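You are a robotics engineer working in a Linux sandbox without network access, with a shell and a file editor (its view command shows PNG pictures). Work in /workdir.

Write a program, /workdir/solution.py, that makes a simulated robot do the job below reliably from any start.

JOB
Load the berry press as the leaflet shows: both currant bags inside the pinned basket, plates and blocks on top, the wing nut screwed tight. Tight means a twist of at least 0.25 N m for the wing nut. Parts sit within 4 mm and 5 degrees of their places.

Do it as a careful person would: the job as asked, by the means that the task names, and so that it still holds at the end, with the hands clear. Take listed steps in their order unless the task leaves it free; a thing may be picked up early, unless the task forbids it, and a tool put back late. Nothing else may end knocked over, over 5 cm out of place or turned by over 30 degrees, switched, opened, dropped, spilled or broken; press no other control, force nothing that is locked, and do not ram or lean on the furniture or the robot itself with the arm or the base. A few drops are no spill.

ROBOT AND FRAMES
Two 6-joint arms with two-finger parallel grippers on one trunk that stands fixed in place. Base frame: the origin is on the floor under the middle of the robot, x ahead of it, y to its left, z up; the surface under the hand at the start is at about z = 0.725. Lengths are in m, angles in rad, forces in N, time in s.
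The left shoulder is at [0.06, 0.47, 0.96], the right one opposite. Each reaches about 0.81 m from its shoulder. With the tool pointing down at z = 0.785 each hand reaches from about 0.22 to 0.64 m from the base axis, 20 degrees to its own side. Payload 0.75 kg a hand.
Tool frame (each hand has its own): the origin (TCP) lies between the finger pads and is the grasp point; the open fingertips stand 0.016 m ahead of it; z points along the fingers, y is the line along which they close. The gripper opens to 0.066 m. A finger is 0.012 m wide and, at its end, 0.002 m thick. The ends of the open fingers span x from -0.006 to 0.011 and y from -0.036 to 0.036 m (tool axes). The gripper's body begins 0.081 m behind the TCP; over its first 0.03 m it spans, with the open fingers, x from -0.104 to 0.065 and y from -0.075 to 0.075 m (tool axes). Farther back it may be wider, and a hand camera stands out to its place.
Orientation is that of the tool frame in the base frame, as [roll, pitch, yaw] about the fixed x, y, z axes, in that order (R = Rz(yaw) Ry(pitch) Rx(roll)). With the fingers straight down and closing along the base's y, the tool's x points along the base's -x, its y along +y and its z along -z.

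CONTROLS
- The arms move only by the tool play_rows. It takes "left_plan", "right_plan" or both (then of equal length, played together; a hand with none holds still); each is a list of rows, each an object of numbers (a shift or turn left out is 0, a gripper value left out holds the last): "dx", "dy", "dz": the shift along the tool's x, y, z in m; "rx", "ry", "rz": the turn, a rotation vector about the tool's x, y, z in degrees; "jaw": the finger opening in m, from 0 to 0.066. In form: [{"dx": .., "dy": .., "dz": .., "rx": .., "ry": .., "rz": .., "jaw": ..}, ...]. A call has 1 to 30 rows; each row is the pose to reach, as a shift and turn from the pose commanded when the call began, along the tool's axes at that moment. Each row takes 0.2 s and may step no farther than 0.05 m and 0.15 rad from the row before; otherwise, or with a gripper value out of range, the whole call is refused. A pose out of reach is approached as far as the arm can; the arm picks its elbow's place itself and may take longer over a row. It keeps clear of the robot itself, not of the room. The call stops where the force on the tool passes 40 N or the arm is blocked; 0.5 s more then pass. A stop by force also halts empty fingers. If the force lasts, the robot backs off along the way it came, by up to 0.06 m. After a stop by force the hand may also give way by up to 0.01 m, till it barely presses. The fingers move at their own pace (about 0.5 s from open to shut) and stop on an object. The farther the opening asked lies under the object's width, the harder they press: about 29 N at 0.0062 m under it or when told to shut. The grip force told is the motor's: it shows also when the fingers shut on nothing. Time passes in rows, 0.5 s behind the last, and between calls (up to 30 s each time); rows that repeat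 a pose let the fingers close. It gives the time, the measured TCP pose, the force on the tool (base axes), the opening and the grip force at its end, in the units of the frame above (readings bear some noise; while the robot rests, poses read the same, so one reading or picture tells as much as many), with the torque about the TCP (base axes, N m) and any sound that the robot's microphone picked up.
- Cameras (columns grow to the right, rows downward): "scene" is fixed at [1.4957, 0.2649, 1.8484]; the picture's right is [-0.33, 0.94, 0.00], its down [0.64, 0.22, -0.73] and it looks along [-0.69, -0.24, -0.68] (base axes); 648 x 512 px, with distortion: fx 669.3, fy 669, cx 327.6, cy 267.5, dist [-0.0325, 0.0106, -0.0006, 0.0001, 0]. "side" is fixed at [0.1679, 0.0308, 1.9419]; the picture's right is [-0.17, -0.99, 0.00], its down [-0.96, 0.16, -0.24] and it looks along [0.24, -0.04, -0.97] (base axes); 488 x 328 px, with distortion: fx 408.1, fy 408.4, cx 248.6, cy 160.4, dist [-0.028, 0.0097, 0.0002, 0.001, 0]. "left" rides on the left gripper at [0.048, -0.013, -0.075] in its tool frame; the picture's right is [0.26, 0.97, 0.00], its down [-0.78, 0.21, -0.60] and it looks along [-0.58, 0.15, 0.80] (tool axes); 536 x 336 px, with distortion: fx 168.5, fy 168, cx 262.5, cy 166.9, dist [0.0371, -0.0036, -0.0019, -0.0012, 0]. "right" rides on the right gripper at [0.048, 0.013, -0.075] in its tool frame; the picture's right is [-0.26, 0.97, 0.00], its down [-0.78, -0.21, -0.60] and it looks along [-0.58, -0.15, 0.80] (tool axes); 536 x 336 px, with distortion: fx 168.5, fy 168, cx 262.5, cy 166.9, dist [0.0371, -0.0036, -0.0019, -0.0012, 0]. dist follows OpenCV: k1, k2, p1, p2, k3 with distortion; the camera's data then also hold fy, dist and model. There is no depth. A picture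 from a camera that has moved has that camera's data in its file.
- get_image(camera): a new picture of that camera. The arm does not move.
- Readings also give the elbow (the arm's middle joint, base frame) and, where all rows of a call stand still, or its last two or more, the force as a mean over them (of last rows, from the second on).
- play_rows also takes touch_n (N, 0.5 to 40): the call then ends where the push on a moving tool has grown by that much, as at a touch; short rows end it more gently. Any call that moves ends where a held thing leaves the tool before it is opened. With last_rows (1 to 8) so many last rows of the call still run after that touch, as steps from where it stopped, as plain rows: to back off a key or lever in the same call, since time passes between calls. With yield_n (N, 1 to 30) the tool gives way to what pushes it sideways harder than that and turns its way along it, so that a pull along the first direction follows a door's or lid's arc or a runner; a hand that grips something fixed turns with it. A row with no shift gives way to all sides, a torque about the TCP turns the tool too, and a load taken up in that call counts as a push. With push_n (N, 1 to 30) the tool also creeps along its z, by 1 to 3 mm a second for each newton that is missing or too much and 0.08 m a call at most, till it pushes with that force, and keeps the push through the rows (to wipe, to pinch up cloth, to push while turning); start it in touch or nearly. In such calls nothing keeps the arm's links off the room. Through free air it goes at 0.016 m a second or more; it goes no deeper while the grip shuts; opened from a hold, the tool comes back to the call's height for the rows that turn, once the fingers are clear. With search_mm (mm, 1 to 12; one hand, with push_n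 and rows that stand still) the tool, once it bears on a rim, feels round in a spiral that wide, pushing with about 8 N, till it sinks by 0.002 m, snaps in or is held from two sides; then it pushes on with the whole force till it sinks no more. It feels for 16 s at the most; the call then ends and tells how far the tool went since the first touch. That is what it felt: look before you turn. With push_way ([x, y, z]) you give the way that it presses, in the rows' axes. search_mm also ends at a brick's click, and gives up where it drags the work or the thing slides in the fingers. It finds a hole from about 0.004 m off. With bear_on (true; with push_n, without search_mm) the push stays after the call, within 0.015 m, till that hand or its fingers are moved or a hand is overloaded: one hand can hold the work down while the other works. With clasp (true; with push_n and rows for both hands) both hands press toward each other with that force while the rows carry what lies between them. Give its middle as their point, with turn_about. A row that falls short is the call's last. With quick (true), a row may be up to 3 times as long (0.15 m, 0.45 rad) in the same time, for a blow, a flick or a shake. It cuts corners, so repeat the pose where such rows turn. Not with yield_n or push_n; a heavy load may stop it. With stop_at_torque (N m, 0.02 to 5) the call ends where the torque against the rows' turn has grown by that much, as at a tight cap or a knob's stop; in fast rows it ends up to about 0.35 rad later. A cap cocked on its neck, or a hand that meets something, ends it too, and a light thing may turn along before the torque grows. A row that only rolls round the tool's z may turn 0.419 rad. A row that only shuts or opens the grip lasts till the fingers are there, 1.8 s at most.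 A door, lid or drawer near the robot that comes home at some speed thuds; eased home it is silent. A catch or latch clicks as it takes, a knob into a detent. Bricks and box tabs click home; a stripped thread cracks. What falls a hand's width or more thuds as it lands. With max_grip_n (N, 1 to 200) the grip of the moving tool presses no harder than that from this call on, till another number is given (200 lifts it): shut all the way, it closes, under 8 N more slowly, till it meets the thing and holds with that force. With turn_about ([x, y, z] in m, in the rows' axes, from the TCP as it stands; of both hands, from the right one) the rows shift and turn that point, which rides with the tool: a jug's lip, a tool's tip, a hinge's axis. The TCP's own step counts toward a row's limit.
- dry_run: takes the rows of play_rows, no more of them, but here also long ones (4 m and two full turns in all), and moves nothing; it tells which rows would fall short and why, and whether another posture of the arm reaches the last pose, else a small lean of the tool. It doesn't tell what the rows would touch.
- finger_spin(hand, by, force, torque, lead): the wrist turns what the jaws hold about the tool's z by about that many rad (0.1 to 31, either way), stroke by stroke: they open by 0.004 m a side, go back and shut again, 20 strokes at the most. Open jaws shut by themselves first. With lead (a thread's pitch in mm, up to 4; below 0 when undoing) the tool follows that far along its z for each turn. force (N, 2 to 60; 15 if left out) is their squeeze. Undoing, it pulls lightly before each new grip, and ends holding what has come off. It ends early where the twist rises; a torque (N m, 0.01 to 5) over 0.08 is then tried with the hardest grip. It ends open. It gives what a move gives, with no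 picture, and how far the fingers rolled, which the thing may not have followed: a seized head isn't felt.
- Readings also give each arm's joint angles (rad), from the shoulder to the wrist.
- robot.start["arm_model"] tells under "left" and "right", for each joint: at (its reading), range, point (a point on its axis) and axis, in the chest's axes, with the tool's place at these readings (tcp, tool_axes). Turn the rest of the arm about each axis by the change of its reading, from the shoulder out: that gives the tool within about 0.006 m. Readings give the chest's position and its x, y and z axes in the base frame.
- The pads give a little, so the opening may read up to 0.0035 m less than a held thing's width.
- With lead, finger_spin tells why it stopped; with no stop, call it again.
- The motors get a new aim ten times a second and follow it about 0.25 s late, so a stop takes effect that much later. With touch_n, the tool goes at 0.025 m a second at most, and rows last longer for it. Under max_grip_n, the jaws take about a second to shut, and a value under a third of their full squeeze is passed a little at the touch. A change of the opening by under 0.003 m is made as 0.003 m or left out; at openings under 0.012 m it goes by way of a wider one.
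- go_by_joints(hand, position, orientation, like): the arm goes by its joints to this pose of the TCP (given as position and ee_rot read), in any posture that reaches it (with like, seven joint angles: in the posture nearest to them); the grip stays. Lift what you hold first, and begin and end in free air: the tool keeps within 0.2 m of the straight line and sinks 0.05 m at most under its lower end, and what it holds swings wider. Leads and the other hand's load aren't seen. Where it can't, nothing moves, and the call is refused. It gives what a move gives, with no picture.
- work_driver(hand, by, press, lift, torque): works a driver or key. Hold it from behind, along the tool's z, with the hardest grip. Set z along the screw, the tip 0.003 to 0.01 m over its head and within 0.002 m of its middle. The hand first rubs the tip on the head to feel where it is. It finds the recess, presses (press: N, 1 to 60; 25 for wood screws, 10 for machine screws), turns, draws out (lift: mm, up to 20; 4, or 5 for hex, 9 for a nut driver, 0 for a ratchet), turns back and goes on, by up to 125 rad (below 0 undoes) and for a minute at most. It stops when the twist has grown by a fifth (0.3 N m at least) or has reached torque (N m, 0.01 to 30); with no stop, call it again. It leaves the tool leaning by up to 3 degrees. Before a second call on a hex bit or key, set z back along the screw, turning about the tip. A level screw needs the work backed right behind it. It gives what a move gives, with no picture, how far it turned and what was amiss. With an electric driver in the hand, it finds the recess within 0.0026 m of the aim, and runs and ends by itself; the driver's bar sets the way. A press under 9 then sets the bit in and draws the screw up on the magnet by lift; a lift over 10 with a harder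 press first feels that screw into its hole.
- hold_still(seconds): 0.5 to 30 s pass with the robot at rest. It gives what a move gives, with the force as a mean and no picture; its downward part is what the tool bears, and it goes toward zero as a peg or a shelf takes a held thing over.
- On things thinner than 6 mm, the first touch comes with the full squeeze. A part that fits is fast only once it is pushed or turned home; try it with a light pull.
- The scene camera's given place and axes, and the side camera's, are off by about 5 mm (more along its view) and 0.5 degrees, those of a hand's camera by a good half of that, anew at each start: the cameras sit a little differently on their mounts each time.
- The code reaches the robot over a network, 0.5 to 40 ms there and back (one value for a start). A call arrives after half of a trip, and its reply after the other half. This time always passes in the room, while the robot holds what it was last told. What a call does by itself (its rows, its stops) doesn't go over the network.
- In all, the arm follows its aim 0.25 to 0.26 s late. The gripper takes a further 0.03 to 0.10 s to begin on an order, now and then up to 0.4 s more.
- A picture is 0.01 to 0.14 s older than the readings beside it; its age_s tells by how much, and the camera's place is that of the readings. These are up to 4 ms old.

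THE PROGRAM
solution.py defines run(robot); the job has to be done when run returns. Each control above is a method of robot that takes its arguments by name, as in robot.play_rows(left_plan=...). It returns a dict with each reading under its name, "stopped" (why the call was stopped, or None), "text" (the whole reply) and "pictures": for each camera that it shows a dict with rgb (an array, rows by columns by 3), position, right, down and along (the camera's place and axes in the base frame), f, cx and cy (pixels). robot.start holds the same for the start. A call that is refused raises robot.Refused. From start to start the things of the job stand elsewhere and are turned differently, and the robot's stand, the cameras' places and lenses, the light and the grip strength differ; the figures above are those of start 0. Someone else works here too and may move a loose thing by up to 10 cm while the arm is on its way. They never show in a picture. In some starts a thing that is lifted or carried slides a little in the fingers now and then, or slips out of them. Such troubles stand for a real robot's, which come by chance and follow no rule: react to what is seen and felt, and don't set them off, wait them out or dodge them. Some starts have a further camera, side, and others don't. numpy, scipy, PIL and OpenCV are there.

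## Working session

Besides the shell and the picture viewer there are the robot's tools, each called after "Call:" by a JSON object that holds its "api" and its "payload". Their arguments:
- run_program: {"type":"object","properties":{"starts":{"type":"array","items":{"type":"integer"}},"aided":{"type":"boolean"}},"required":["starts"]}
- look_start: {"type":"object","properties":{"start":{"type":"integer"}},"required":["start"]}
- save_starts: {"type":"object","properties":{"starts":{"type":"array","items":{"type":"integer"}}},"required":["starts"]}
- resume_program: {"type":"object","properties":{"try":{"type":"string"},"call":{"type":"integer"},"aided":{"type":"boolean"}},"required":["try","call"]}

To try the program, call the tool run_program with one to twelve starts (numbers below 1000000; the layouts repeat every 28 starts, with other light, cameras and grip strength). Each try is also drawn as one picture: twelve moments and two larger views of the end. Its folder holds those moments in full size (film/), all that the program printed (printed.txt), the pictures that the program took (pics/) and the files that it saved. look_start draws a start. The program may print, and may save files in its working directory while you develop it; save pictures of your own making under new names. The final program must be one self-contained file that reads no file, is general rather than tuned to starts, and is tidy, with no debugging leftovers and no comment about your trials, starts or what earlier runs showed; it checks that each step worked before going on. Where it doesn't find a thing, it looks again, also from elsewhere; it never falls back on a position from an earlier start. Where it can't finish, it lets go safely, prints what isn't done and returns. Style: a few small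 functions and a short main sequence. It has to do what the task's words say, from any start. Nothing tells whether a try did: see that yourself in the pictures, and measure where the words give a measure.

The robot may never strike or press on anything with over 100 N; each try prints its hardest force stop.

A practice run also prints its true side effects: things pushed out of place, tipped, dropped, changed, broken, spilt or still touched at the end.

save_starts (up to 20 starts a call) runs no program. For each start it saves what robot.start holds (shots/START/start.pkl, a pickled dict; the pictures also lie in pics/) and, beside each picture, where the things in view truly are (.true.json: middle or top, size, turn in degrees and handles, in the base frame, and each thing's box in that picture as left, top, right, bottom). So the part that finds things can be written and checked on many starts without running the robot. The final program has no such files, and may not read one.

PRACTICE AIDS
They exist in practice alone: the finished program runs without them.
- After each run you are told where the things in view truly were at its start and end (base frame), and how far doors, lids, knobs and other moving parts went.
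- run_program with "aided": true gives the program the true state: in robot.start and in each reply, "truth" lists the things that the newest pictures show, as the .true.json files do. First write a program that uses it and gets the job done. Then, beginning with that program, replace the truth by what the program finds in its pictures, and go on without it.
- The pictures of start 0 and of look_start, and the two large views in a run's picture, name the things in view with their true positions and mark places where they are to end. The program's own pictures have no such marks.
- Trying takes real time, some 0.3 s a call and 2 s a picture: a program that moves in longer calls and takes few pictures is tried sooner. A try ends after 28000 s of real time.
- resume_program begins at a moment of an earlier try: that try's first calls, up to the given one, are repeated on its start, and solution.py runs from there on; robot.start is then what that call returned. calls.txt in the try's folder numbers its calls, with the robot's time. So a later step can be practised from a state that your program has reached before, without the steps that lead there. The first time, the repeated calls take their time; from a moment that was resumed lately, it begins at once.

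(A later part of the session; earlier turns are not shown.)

Call:
{"api": "run_program", "payload": {"starts": [226,227,228,229,230,231,232,233,234,235,236,237], "aided": true}}

```text
start 226: the program ran to its end; ended at 1916 s after 1205 calls; force stops 0; side effects: none; picture: runs/032_start226/film.png
truly, at the start (base frame, m): berry press middle [0.555, -0.106, 0.812], turned -98.0 degrees; black-banded basket half middle [0.587, 0.092, 0.775], turned -159.0 degrees; green-banded basket half middle [0.435, 0.124, 0.775], turned 87.0 degrees; currant bag middle [0.533, -0.337, 0.761], turned -107.0 degrees; pressing plate middle [0.466, -0.501, 0.742], turned 86.0 degrees; pressing block middle [0.344, 0.065, 0.737], turned 2.0 degrees; locking pin middle [0.472, 0.379, 0.733], turned -77.0 degrees; currant bag middle [0.751, -0.326, 0.761], turned 0.0 degrees; pressing plate middle [0.413, -0.346, 0.742], turned 179.0 degrees; pressing block middle [0.629, -0.447, 0.737], turned -172.0 degrees; locking pin middle [0.619, 0.192, 0.733], turned 110.0 degrees; wing nut middle [0.327, 0.3, 0.745], turned -159.0 degrees; pin holder middle [0.44, 0.285, 0.742], turned 0.0 degrees
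truly, at the end (base frame, m): berry press middle [0.368, -0.052, 0.812], turned -106.0 degrees; black-banded basket half middle [0.404, -0.062, 0.809], turned -106.0 degrees; green-banded basket half middle [0.35, -0.045, 0.809], turned 73.0 degrees; currant bag middle [0.347, -0.045, 0.795], turned 73.0 degrees; pressing plate middle [0.408, -0.064, 0.848], turned -107.0 degrees; pressing block middle [0.38, -0.032, 0.871], turned 72.0 degrees; locking pin middle [0.398, 0.021, 0.848], turned -21.0 degrees; currant bag middle [0.407, -0.063, 0.795], turned -106.0 degrees; pressing plate middle [0.348, -0.044, 0.848], turned 73.0 degrees; pressing block middle [0.372, -0.075, 0.871], turned 72.0 degrees; locking pin middle [0.354, -0.128, 0.848], turned 48.0 degrees; wing nut middle [0.377, -0.054, 0.902], turned -107.0 degrees; pin holder middle [0.44, 0.285, 0.742], turned 0.0 degrees
[51] The bag sits badly and is taken again.

start 227: the program ran to its end; ended at 1631 s after 1075 calls; force stops 0; side effects: none; picture: runs/032_start227/film.png
truly, at the start (base frame, m): berry press middle [0.45, -0.05, 0.812], turned -90.0 degrees; black-banded basket half middle [0.519, 0.19, 0.775], turned -98.0 degrees; green-banded basket half middle [0.287, 0.367, 0.775], turned 85.0 degrees; currant bag middle [0.678, -0.275, 0.761], turned 102.0 degrees; pressing plate middle [0.557, -0.336, 0.742], turned -72.0 degrees; pressing block middle [0.553, -0.206, 0.737], turned 67.0 degrees; locking pin middle [0.304, 0.211, 0.733], turned 156.0 degrees; currant bag middle [0.337, -0.218, 0.761], turned -46.0 degrees; pressing plate middle [0.431, -0.349, 0.742], turned -84.0 degrees; pressing block middle [0.333, -0.322, 0.737], turned 57.0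 degrees; locking pin middle [0.338, 0.113, 0.733], turned -173.0 degrees; wing nut middle [0.642, 0.308, 0.745], turned 9.0 degrees; pin holder middle [0.39, 0.335, 0.742], turned 0.0 degrees
truly, at the end (base frame, m): berry press middle [0.394, 0.0, 0.812], turned -90.0 degrees; black-banded basket half middle [0.432, 0.001, 0.809], turned -90.0 degrees; green-banded basket half middle [0.375, 0.001, 0.809], turned 90.0 degrees; currant bag middle [0.371, 0.001, 0.795], turned 91.0 degrees; pressing plate middle [0.436, 0.002, 0.848], turned -89.0 degrees; pressing block middle [0.405, -0.018, 0.871], turned 91.0 degrees; locking pin middle [0.403, 0.078, 0.848], turned -10.0 degrees; currant bag middle [0.435, 0.001, 0.795], turned -90.0 degrees; pressing plate middle [0.373, 0.003, 0.848], turned 90.0 degrees; pressing block middle [0.403, 0.024, 0.871], turned -91.0 degrees; locking pin middle [0.403, -0.076, 0.848], turned 72.0 degrees; wing nut middle [0.403, 0.0, 0.902], turned -67.0 degrees; pin holder middle [0.39, 0.335, 0.742], turned 0.0 degrees
[58] Trying again: the fingers did not get round the black

start 228: the program ran to its end; ended at 1687 s after 1111 calls; force stops 0; side effects: none; picture: runs/032_start228/film.png
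truly, at the start (base frame, m): berry press middle [0.543, -0.108, 0.812], turned -100.0 degrees; black-banded basket half middle [0.599, 0.214, 0.775], turned -11.0 degrees; green-banded basket half middle [0.384, 0.117, 0.775], turned -51.0 degrees; currant bag middle [0.684, -0.381, 0.761], turned -3.0 degrees; pressing plate middle [0.569, -0.341, 0.742], turned 105.0 degrees; pressing block middle [0.342, -0.196, 0.737], turned 115.0 degrees; locking pin middle [0.585, 0.374, 0.733], turned -66.0 degrees; currant bag middle [0.351, -0.322, 0.761], turned -92.0 degrees; pressing plate middle [0.389, -0.507, 0.742], turned -131.0 degrees; pressing block middle [0.467, -0.335, 0.737], turned 155.0 degrees; locking pin middle [0.316, 0.272, 0.733], turned 46.0 degrees; wing nut middle [0.431, 0.389, 0.745], turned 15.0 degrees; pin holder middle [0.44, 0.285, 0.742], turned 0.0 degrees
truly, at the end (base frame, m): berry press middle [0.391, 0.01, 0.812], turned -102.0 degrees; black-banded basket half middle [0.428, 0.003, 0.809], turned -102.0 degrees; green-banded basket half middle [0.372, 0.015, 0.809], turned 77.0 degrees; currant bag middle [0.431, 0.001, 0.795], turned -102.0 degrees; pressing plate middle [0.37, 0.016, 0.848], turned 77.0 degrees; pressing block middle [0.404, 0.029, 0.871], turned -103.0 degrees; locking pin middle [0.383, -0.066, 0.848], turned 56.0 degrees; currant bag middle [0.368, 0.013, 0.795], turned 79.0 degrees; pressing plate middle [0.432, 0.001, 0.848], turned -104.0 degrees; pressing block middle [0.395, -0.012, 0.871], turned -102.0 degrees; locking pin middle [0.416, 0.084, 0.848], turned -2.0 degrees; wing nut middle [0.4, 0.008, 0.902], turned 68.0 degrees; pin holder middle [0.44, 0.285, 0.742], turned 0.0 degrees

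start 229: the program ran to its end; ended at 1695 s after 1108 calls; force stops 0; side effects: none; picture: runs/032_start229/film.png
truly, at the start (base frame, m): berry press middle [0.45, -0.1, 0.812], turned -90.0 degrees; black-banded basket half middle [0.48, 0.113, 0.775], turned 76.0 degrees; green-banded basket half middle [0.32, 0.13, 0.775], turned -45.0 degrees; currant bag middle [0.572, -0.316, 0.761], turned -89.0 degrees; pressing plate middle [0.27, -0.24, 0.742], turned -87.0 degrees; pressing block middle [0.282, -0.064, 0.737], turned 11.0 degrees; locking pin middle [0.35, 0.373, 0.733], turned 50.0 degrees; currant bag middle [0.441, -0.283, 0.761], turned 139.0 degrees; pressing plate middle [0.493, -0.44, 0.742], turned -3.0 degrees; pressing block middle [0.316, -0.447, 0.737], turned 55.0 degrees; locking pin middle [0.623, 0.38, 0.733], turned -71.0 degrees; wing nut middle [0.489, 0.28, 0.745], turned -79.0 degrees; pin holder middle [0.39, 0.285, 0.742], turned 0.0 degrees; leaflet middle [0.711, -0.019, 0.858], turned -83.0 degrees
truly, at the end (base frame, m): berry press middle [0.388, -0.063, 0.812], turned -94.0 degrees; black-banded basket half middle [0.426, -0.064, 0.809], turned -94.0 degrees; green-banded basket half middle [0.369, -0.061, 0.809], turned 86.0 degrees; currant bag middle [0.429, -0.065, 0.795], turned -94.0 degrees; pressing plate middle [0.366, -0.062, 0.848], turned 85.0 degrees; pressing block middle [0.394, -0.084, 0.871], turned -92.0 degrees; locking pin middle [0.393, -0.139, 0.848], turned 70.0 degrees; currant bag middle [0.366, -0.062, 0.795], turned 88.0 degrees; pressing plate middle [0.429, -0.065, 0.848], turned -93.0 degrees; pressing block middle [0.398, -0.043, 0.871], turned -93.0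 degrees; locking pin middle [0.403, 0.014, 0.848], turned -4.0 degrees; wing nut middle [0.398, -0.064, 0.902], turned -108.0 degrees; pin holder middle [0.39, 0.285, 0.742], turned 0.0 degrees
[36] Trying again: the bag is not where it was

start 230: the program ran to its end; ended at 1790 s after 1133 calls; force stops 0; side effects: none; picture: runs/032_start230/film.png
truly, at the start (base frame, m): berry press middle [0.468, -0.11, 0.812], turned 93.0 degrees; black-banded basket half middle [0.566, 0.154, 0.775], turned -89.0 degrees; green-banded basket half middle [0.387, 0.097, 0.775], turned 165.0 degrees; currant bag middle [0.628, -0.295, 0.761], turned -7.0 degrees; pressing plate middle [0.651, -0.434, 0.742], turned -150.0 degrees; pressing block middle [0.339, -0.296, 0.737], turned 66.0 degrees; locking pin middle [0.343, 0.346, 0.733], turned -14.0 degrees; currant bag middle [0.52, -0.289, 0.761], turned 93.0 degrees; pressing plate middle [0.438, -0.474, 0.742], turned 98.0 degrees; pressing block middle [0.321, -0.426, 0.737], turned -1.0 degrees; locking pin middle [0.331, 0.211, 0.733], turned -86.0 degrees; wing nut middle [0.604, 0.377, 0.745], turned 59.0 degrees; pin holder middle [0.44, 0.285, 0.742], turned 0.0 degrees
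truly, at the end (base frame, m): berry press middle [0.383, -0.059, 0.812], turned 88.0 degrees; black-banded basket half middle [0.345, -0.057, 0.809], turned 88.0 degrees; green-banded basket half middle [0.402, -0.059, 0.809], turned -92.0 degrees; currant bag middle [0.342, -0.058, 0.795], turned 89.0 degrees; pressing plate middle [0.406, -0.061, 0.848], turned -93.0 degrees; pressing block middle [0.375, -0.039, 0.871], turned -92.0 degrees; locking pin middle [0.377, 0.018, 0.848], turned -10.0 degrees; currant bag middle [0.405, -0.06, 0.795], turned -92.0 degrees; pressing plate middle [0.342, -0.058, 0.848], turned 87.0 degrees; pressing block middle [0.373, -0.079, 0.871], turned -93.0 degrees; locking pin middle [0.371, -0.135, 0.848], turned 84.0 degrees; wing nut middle [0.373, -0.059, 0.902], turned -118.0 degrees; pin holder middle [0.44, 0.285, 0.742], turned 0.0 degrees

start 231: the program ran to its end; ended at 1639 s after 1067 calls; force stops 0; side effects: none; picture: runs/032_start231/film.png
truly, at the start (base frame, m): berry press middle [0.459, -0.028, 0.812], turned -6.0 degrees; black-banded basket half middle [0.25, -0.001, 0.775], turned 103.0 degrees; green-banded basket half middle [0.302, 0.183, 0.775], turned -29.0 degrees; currant bag middle [0.545, -0.298, 0.761], turned -76.0 degrees; pressing plate middle [0.509, -0.423, 0.742], turned 36.0 degrees; pressing block middle [0.328, -0.223, 0.737], turned -40.0 degrees; locking pin middle [0.438, 0.324, 0.733], turned 11.0 degrees; currant bag middle [0.424, -0.279, 0.761], turned 67.0 degrees; pressing plate middle [0.221, -0.207, 0.742], turned 86.0 degrees; pressing block middle [0.33, -0.343, 0.737], turned 161.0 degrees; locking pin middle [0.578, 0.315, 0.733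], turned -149.0 degrees; wing nut middle [0.47, 0.19, 0.745], turned -52.0 degrees; pin holder middle [0.34, 0.335, 0.742], turned 0.0 degrees; leaflet middle [0.738, -0.073, 0.858], turned -91.0 degrees
truly, at the end (base frame, m): berry press middle [0.4, 0.003, 0.812], turned -5.0 degrees; black-banded basket half middle [0.403, 0.041, 0.809], turned -5.0 degrees; green-banded basket half middle [0.398, -0.016, 0.809], turned 175.0 degrees; currant bag middle [0.404, 0.046, 0.795], turned -5.0 degrees; pressing plate middle [0.397, -0.019, 0.848], turned 174.0 degrees; pressing block middle [0.381, 0.014, 0.871], turned 173.0 degrees; locking pin middle [0.477, 0.006, 0.848], turned 13.0 degrees; currant bag middle [0.398, -0.019, 0.795], turned 175.0 degrees; pressing plate middle [0.405, 0.044, 0.848], turned -6.0 degrees; pressing block middle [0.422, 0.01, 0.871], turned -6.0 degrees; locking pin middle [0.324, 0.019, 0.848], turned 98.0 degrees; wing nut middle [0.401, 0.013, 0.902], turned -115.0 degrees; pin holder middle [0.34, 0.335, 0.742], turned 0.0 degrees

start 232: the program ran to its end; ended at 1754 s after 1131 calls; force stops 0; side effects: none; picture: runs/032_start232/film.png
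truly, at the start (base frame, m): berry press middle [0.516, -0.039, 0.812], turned -92.0 degrees; black-banded basket half middle [0.579, 0.175, 0.775], turned -90.0 degrees; green-banded basket half middle [0.418, 0.195, 0.775], turned -87.0 degrees; currant bag middle [0.619, -0.214, 0.761], turned -144.0 degrees; pressing plate middle [0.533, -0.441, 0.742], turned 169.0 degrees; pressing block middle [0.403, -0.216, 0.737], turned 15.0 degrees; locking pin middle [0.312, 0.369, 0.733], turned 161.0 degrees; currant bag middle [0.38, -0.4, 0.761], turned -143.0 degrees; pressing plate middle [0.494, -0.308, 0.742], turned -70.0 degrees; pressing block middle [0.341, -0.138, 0.737], turned -174.0 degrees; locking pin middle [0.635, 0.326, 0.733], turned 1.0 degrees; wing nut middle [0.662, 0.437, 0.745], turned 46.0 degrees; pin holder middle [0.44, 0.335, 0.742], turned 0.0 degrees
truly, at the end (base frame, m): berry press middle [0.378, -0.019, 0.812], turned -99.0 degrees; black-banded basket half middle [0.415, -0.025, 0.809], turned -99.0 degrees; green-banded basket half middle [0.359, -0.017, 0.809], turned 81.0 degrees; currant bag middle [0.419, -0.024, 0.795], turned -100.0 degrees; pressing plate middle [0.357, -0.015, 0.848], turned 81.0 degrees; pressing block middle [0.389, 0.001, 0.871], turned -97.0 degrees; locking pin middle [0.399, 0.055, 0.848], turned 2.0 degrees; currant bag middle [0.355, -0.015, 0.795], turned 81.0 degrees; pressing plate middle [0.418, -0.025, 0.848], turned -99.0 degrees; pressing block middle [0.385, -0.041, 0.871], turned -99.0 degrees; locking pin middle [0.376, -0.098, 0.848], turned 45.0 degrees; wing nut middle [0.387, -0.02, 0.902], turned -88.0 degrees; pin holder middle [0.44, 0.335, 0.742], turned 0.0 degrees
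[54] Trying again: the right arm was stopped: stopped in row 5 (right hand): the held thing left the tool; the commanded pose is now the measured one
[139] Trying again: the plate is not where it was

start 233: the program ran to its end; ended at 1862 s after 1177 calls; force stops 0; side effects: none; picture: runs/032_start233/film.png
truly, at the start (base frame, m): berry press middle [0.53, -0.049, 0.812], turned -93.0 degrees; black-banded basket half middle [0.599, 0.196, 0.775], turned -72.0 degrees; green-banded basket half middle [0.428, 0.186, 0.775], turned -73.0 degrees; currant bag middle [0.621, -0.267, 0.761], turned -73.0 degrees; pressing plate middle [0.527, -0.445, 0.742], turned -94.0 degrees; pressing block middle [0.335, -0.004, 0.737], turned -86.0 degrees; locking pin middle [0.442, 0.442, 0.733], turned -49.0 degrees; currant bag middle [0.481, -0.262, 0.761], turned -56.0 degrees; pressing plate middle [0.338, -0.247, 0.742], turned 45.0 degrees; pressing block middle [0.328, -0.382, 0.737], turned -36.0 degrees; locking pin middle [0.333, 0.059, 0.733], turned -99.0 degrees; wing nut middle [0.63, 0.393, 0.745], turned -1.0 degrees; pin holder middle [0.44, 0.335, 0.742], turned 0.0 degrees
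truly, at the end (base frame, m): berry press middle [0.423, -0.022, 0.812], turned -103.0 degrees; black-banded basket half middle [0.46, -0.031, 0.809], turned -104.0 degrees; green-banded basket half middle [0.404, -0.018, 0.809], turned 77.0 degrees; currant bag middle [0.464, -0.03, 0.795], turned -103.0 degrees; pressing plate middle [0.464, -0.031, 0.848], turned -103.0 degrees; pressing block middle [0.436, -0.003, 0.871], turned -103.0 degrees; locking pin middle [0.449, 0.051, 0.848], turned -4.0 degrees; currant bag middle [0.401, -0.016, 0.795], turned 77.0 degrees; pressing plate middle [0.4, -0.016, 0.848], turned 76.0 degrees; pressing block middle [0.429, -0.044, 0.871], turned 77.0 degrees; locking pin middle [0.414, -0.099, 0.848], turned 93.0 degrees; wing nut middle [0.432, -0.024, 0.902], turned -70.0 degrees; pin holder middle [0.44, 0.335, 0.742], turned 0.0 degrees
[78] The bag sits badly and is taken again.
[89] Trying again: the black is not where it was

start 234: the program ran to its end; ended at 1729 s after 1109 calls; force stops 0; side effects: none; picture: runs/032_start234/film.png
truly, at the start (base frame, m): berry press middle [0.538, 0.027, 0.812], turned -171.0 degrees; black-banded basket half middle [0.336, 0.199, 0.775], turned -94.0 degrees; green-banded basket half middle [0.488, 0.223, 0.775], turned -7.0 degrees; currant bag middle [0.615, -0.177, 0.761], turned 78.0 degrees; pressing plate middle [0.633, -0.368, 0.742], turned -119.0 degrees; pressing block middle [0.349, -0.153, 0.737], turned 136.0 degrees; locking pin middle [0.572, 0.401, 0.733], turned 159.0 degrees; currant bag middle [0.508, -0.235, 0.761], turned -81.0 degrees; pressing plate middle [0.489, -0.419, 0.742], turned 69.0 degrees; pressing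 block middle [0.382, -0.263, 0.737], turned -1.0 degrees; locking pin middle [0.514, 0.346, 0.733], turned 10.0 degrees; wing nut middle [0.67, 0.264, 0.745], turned 7.0 degrees; pin holder middle [0.44, 0.335, 0.742], turned 0.0 degrees
truly, at the end (base frame, m): berry press middle [0.382, 0.013, 0.812], turned -163.0 degrees; black-banded basket half middle [0.394, -0.023, 0.809], turned -163.0 degrees; green-banded basket half middle [0.376, 0.032, 0.809], turned 17.0 degrees; currant bag middle [0.374, 0.035, 0.795], turned 18.0 degrees; pressing plate middle [0.394, -0.027, 0.848], turned -166.0 degrees; pressing block middle [0.404, 0.009, 0.871], turned -160.0 degrees; locking pin middle [0.459, 0.027, 0.848], turned -24.0 degrees; currant bag middle [0.395, -0.027, 0.795], turned -162.0 degrees; pressing plate middle [0.374, 0.034, 0.848], turned 16.0 degrees; pressing block middle [0.364, -0.001, 0.871], turned -161.0 degrees; locking pin middle [0.311, -0.018, 0.848], turned -17.0 degrees; wing nut middle [0.385, 0.004, 0.902], turned 145.0 degrees; pin holder middle [0.44, 0.335, 0.742], turned 0.0 degrees

start 235: the program ran to its end; ended at 1887 s after 1197 calls; force stops 0; side effects: none; picture: runs/032_start235/film.png
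truly, at the start (base frame, m): berry press middle [0.538, -0.006, 0.812], turned -174.0 degrees; black-banded basket half middle [0.632, 0.252, 0.775], turned -87.0 degrees; green-banded basket half middle [0.375, 0.173, 0.775], turned 3.0 degrees; currant bag middle [0.597, -0.231, 0.761], turned 27.0 degrees; pressing plate middle [0.616, -0.416, 0.742], turned -131.0 degrees; pressing block middle [0.351, 0.037, 0.737], turned 57.0 degrees; locking pin middle [0.341, 0.429, 0.733], turned 9.0 degrees; currant bag middle [0.365, -0.337, 0.761], turned 1.0 degrees; pressing plate middle [0.383, -0.227, 0.742], turned -97.0 degrees; pressing block middle [0.481, -0.347, 0.737], turned 171.0 degrees; locking pin middle [0.532, 0.262, 0.733], turned -118.0 degrees; wing nut middle [0.35, 0.28, 0.745], turned 99.0 degrees
truly, at the end (base frame, m): berry press middle [0.397, 0.001, 0.812], turned 176.0 degrees; black-banded basket half middle [0.394, -0.038, 0.809], turned 175.0 degrees; green-banded basket half middle [0.398, 0.02, 0.809], turned -5.0 degrees; currant bag middle [0.399, 0.024, 0.795], turned -5.0 degrees; pressing plate middle [0.393, -0.043, 0.848], turned 172.0 degrees; pressing block middle [0.416, -0.012, 0.871], turned 176.0 degrees; locking pin middle [0.32, -0.002, 0.848], turned 117.0 degrees; currant bag middle [0.394, -0.041, 0.795], turned 176.0 degrees; pressing plate middle [0.397, 0.021, 0.848], turned -5.0 degrees; pressing block middle [0.375, -0.005, 0.871], turned 176.0 degrees; locking pin middle [0.473, -0.016, 0.848], turned -19.0 degrees; wing nut middle [0.396, -0.008, 0.902], turned -169.0 degrees; pin holder middle [0.44, 0.385, 0.742], turned 0.0 degrees
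[74] Trying again: the black is not where it was
[176] The plate sits badly and is taken again.

start 236: the program ran to its end; ended at 1717 s after 1114 calls; force stops 0; side effects: none; picture: runs/032_start236/film.png
truly, at the start (base frame, m): berry press middle [0.488, -0.038, 0.812], turned -89.0 degrees; black-banded basket half middle [0.549, 0.217, 0.775], turned -92.0 degrees; green-banded basket half middle [0.438, 0.182, 0.775], turned -95.0 degrees; currant bag middle [0.584, -0.272, 0.761], turned -80.0 degrees; pressing plate middle [0.626, -0.45, 0.742], turned -94.0 degrees; pressing block middle [0.388, -0.41, 0.737], turned -46.0 degrees; locking pin middle [0.309, 0.315, 0.733], turned -84.0 degrees; currant bag middle [0.477, -0.225, 0.761], turned -31.0 degrees; pressing plate middle [0.479, -0.371, 0.742], turned 89.0 degrees; pressing block middle [0.361, -0.21, 0.737], turned -170.0 degrees; locking pin middle [0.324, 0.151, 0.733], turned -11.0 degrees; wing nut middle [0.69, 0.302, 0.745], turned -148.0 degrees
truly, at the end (base frame, m): berry press middle [0.391, -0.029, 0.812], turned -97.0 degrees; black-banded basket half middle [0.429, -0.033, 0.809], turned -97.0 degrees; green-banded basket half middle [0.372, -0.027, 0.809], turned 83.0 degrees; currant bag middle [0.369, -0.026, 0.795], turned 84.0 degrees; pressing plate middle [0.433, -0.034, 0.848], turned -98.0 degrees; pressing block middle [0.405, -0.01, 0.871], turned 85.0 degrees; locking pin middle [0.39, -0.106, 0.848], turned 79.0 degrees; currant bag middle [0.433, -0.036, 0.795], turned -97.0 degrees; pressing plate middle [0.369, -0.026, 0.848], turned 82.0 degrees; pressing block middle [0.399, -0.051, 0.871], turned 83.0 degrees; locking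 pin middle [0.41, 0.046, 0.848], turned -11.0 degrees; wing nut middle [0.4, -0.03, 0.902], turned 71.0 degrees; pin holder middle [0.44, 0.335, 0.742], turned 0.0 degrees

start 237: the program ran to its end; ended at 1718 s after 1143 calls; force stops 0; side effects: none; picture: runs/032_start237/film.png
truly, at the start (base frame, m): berry press middle [0.448, -0.031, 0.812], turned -91.0 degrees; black-banded basket half middle [0.529, 0.175, 0.775], turned -90.0 degrees; green-banded basket half middle [0.347, 0.167, 0.775], turned 31.0 degrees; currant bag middle [0.537, -0.21, 0.761], turned -79.0 degrees; pressing plate middle [0.588, -0.402, 0.742], turned 58.0 degrees; pressing block middle [0.301, -0.209, 0.737], turned -114.0 degrees; locking pin middle [0.258, 0.371, 0.733], turned -176.0 degrees; currant bag middle [0.404, -0.279, 0.761], turned -66.0 degrees; pressing plate middle [0.413, -0.515, 0.742], turned 112.0 degrees; pressing block middle [0.283, -0.367, 0.737], turned -102.0 degrees; locking pin middle [0.57, 0.307, 0.733], turned 5.0 degrees; wing nut middle [0.653, 0.312, 0.745], turned 157.0 degrees; pin holder middle [0.39, 0.335, 0.742], turned 0.0 degrees
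truly, at the end (base frame, m): berry press middle [0.391, 0.007, 0.812], turned -86.0 degrees; black-banded basket half middle [0.428, 0.011, 0.809], turned -86.0 degrees; green-banded basket half middle [0.372, 0.006, 0.809], turned 94.0 degrees; currant bag middle [0.369, 0.005, 0.795], turned 93.0 degrees; pressing plate middle [0.432, 0.011, 0.848], turned -86.0 degrees; pressing block middle [0.404, -0.012, 0.871], turned -84.0 degrees; locking pin middle [0.405, -0.068, 0.848], turned 59.0 degrees; currant bag middle [0.433, 0.012, 0.795], turned -85.0 degrees; pressing plate middle [0.37, 0.005, 0.848], turned 94.0 degrees; pressing block middle [0.399, 0.029, 0.871], turned 97.0 degrees; locking pin middle [0.394, 0.085, 0.848], turned 0.0 degrees; wing nut middle [0.4, 0.008, 0.902], turned 106.0 degrees; pin holder middle [0.39, 0.335, 0.742], turned 0.0 degrees
[55] The bag sits badly and is taken again.
[69] The bag sits badly and is taken again.
```

```bash
cd /workdir; ls; ls runs; grep PROBE runs/032_*/log.txt | cut -c1-400; df -h /workdir | tail -1
```

```text
__pycache__
backup
dev
explib.py
lg
lg.py
mk.sh
mont.py
pics
py
runs
shots
solution.py
src
start0
top.py
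tr.py
v
002_start1
004_start1
005_start1
005_start5
006_start9
007_start8
009_start12
009_start22
010_start1
010_start12
011_start1
012_start1
013_start0
013_start15
013_start17
013_start21
013_start26
013_start7
014_start0
014_start15
014_start17
014_start21
014_start26
014_start7
015_start21
016_start21
017_start21
018_start21
019_start21
020_start10
020_start49
021_start112
021_start113
021_start114
021_start115
021_start116
021_start117
021_start118
021_start119
022_start120
022_start121
022_start122
022_start123
022_start124
022_start125
022_start126
022_start127
022_start128
022_start129
022_start130
022_start131
023_start132
023_start133
023_start134
023_start135
023_start136
023_start137
023_start138
023_start139
023_start140
023_start141
023_start142
023_start143
024_start144
024_start145
024_start146
024_start147
024_start148
024_start149
024_start150
024_start151
024_start152
024_start153
024_start154
024_start155
025_start148
026_start144
026_start148
026_start156
026_start157
026_start158
026_start159
026_start162
026_start163
026_start164
026_start165
026_start166
026_start167
027_start168
027_start169
027_start170
027_start171
027_start172
027_start173
027_start174
027_start175
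027_start176
027_start177
027_start178
027_start179
028_start180
028_start181
028_start182
028_start183
028_start184
028_start185
028_start186
028_start187
028_start188
028_start189
028_start190
028_start191
029_start192
029_start193
029_start194
029_start195
029_start196
029_start197
029_start198
029_start199
029_start200
029_start201
029_start202
029_start203
030_start201
030_start204
030_start205
030_start206
030_start207
030_start208
030_start209
030_start210
030_start211
030_start212
030_start213
030_start214
031_start205
031_start215
031_start216
031_start217
031_start218
031_start219
031_start220
031_start221
031_start222
031_start223
031_start224
031_start225
032_start226
032_start227
032_start228
032_start229
032_start230
032_start231
032_start232
032_start233
032_start234
032_start235
032_start236
032_start237
runs/032_start226/log.txt:PROBE right 11:-0.01:350 10:0.03: 10:0.00: 10:0.83:353 10:0.33:354 9:0.27:354 9:2.01:354
runs/032_start227/log.txt:PROBE left -106:0.03:33 -107:0.02: -108:0.01: -109:0.02: -110:0.05: -111:0.02: -112:0.00: -113:0.03: -114:0.07: -114:0.74:32 -116:0.04: -116:0.12: -117:0.19:29 -118:0.11: -119:0.29:28 -120:0.14:27 -121:0.14:26 -122:0.22:25 -123:0.27:24 -124:0.41:23 -125:0.29:22 -125:0.27:21 -126:0.22:20 -127:1.32:21
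runs/032_start228/log.txt:PROBE left 28:0.01:179 27:0.01: 26:-0.01: 25:-0.02: 24:0.01: 23:0.02: 22:0.02: 21:0.01: 20:0.04: 20:0.17:179 19:0.30:179 19:0.56:179 18:0.60:178 18:0.61:178 16:0.68:177 16:0.75:176 15:0.77:176 14:0.83:175 14:0.91:174 13:0.93:173 12:0.99:173 11:1.05:172 10:1.09:171 9:1.11:170
runs/032_start229/log.txt:PROBE right 23:0.03:346 22:0.03: 21:0.01: 20:-0.02: 19:0.03: 18:0.02: 17:0.10: 16:0.09: 15:0.06: 14:0.05: 13:0.17:346 13:0.24:346 12:0.60:346 12:0.73:346 12:0.89:346 12:1.00:346 11:1.23:346
runs/032_start230/log.txt:PROBE right 11:0.00:152 10:0.02: 9:0.05: 8:0.01: 7:0.03: 6:0.08: 5:-0.02: 4:0.47:154 4:0.24:154 4:0.40:154 3:0.57:154 3:0.94:154 3:1.26:154
runs/032_start231/log.txt:PROBE left 16:0.05:251 14:0.02: 13:0.03: 12:0.08: 11:0.01: 10:0.03: 10:0.04: 8:0.01: 8:0.09: 7:0.58:251 7:0.36:251 7:0.80:250 6:0.73:250 6:1.00:250 6:1.06:250 6:1.33:250
runs/032_start232/log.txt:PROBE right 49:0.00:17 48:0.02: 47:0.02: 46:0.04: 45:0.02: 44:0.03: 43:0.02: 42:0.04: 42:0.06: 41:0.15:18 40:0.08: 39:0.12: 38:0.58:16 37:0.34:14 36:0.19:13 35:0.67:12 34:0.34:12 33:0.70:11 32:1.18:10
runs/032_start233/log.txt:PROBE right 69:0.02:42 68:0.04: 67:0.01: 66:0.01: 65:0.02: 65:0.09: 64:0.06: 63:0.06: 62:0.14:42 61:0.17:42 60:0.26:42 60:0.40:42 60:0.55:42 59:0.60:41 58:0.68:40 57:0.73:40 56:0.73:39 55:0.77:38 55:0.79:37 54:0.85:36 53:0.94:36 52:1.00:35 52:1.07:34 51:1.11:34
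runs/032_start234/log.txt:PROBE left -80:0.00:312 -81:0.02: -82:0.04: -83:0.02: -84:0.04: -85:0.01: -86:0.03: -87:0.03: -88:0.03: -89:0.08: -90:0.01: -90:0.32:311 -90:0.50:311 -91:0.59:311 -91:0.73:311 -92:0.82:310 -93:0.66:310 -94:0.77:309 -95:0.15:309 -95:0.90:309 -96:1.15:308
runs/032_start235/log.txt:PROBE right 142:0.04:16 141:0.01: 140:0.03: 139:0.02: 138:0.01: 137:0.01: 136:0.04: 135:0.12: 134:0.29:18 134:0.46:17 134:0.80:18 133:0.92:17 133:1.08:17 133:1.09:17 132:1.45:16
runs/032_start236/log.txt:PROBE right 34:0.02:181 33:0.01: 32:-0.01: 31:0.03: 30:0.00: 29:0.03: 28:0.01: 27:0.09: 26:0.15:181 25:0.01: 24:0.10: 24:0.48:180 24:0.50:180 23:0.67:180 23:0.72:179 22:0.75:178 21:0.81:177 20:0.73:176 19:0.75:176 18:0.76:175 17:0.81:174 16:0.81:173 15:0.86:172 14:0.87:171 14:0.82:170 13:0.95:169 12:1.05:169 11:1.18:168
runs/032_start237/log.txt:PROBE left -115:0.02:200 -116:0.01: -117:0.05: -118:0.02: -119:0.03: -120:0.02: -121:0.02: -122:0.03: -123:0.05: -123:0.14:200 -124:0.35:200 -124:0.50:200 -125:0.74:200 -125:0.79:199 -126:0.84:198 -127:0.85:197 -128:0.91:196 -129:0.95:196 -130:0.94:195 -130:1.02:194 -131:1.07:193 -132:1.08:193 -133:1.18:192
/dev/vda        252G   14G   68G  17% /
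```

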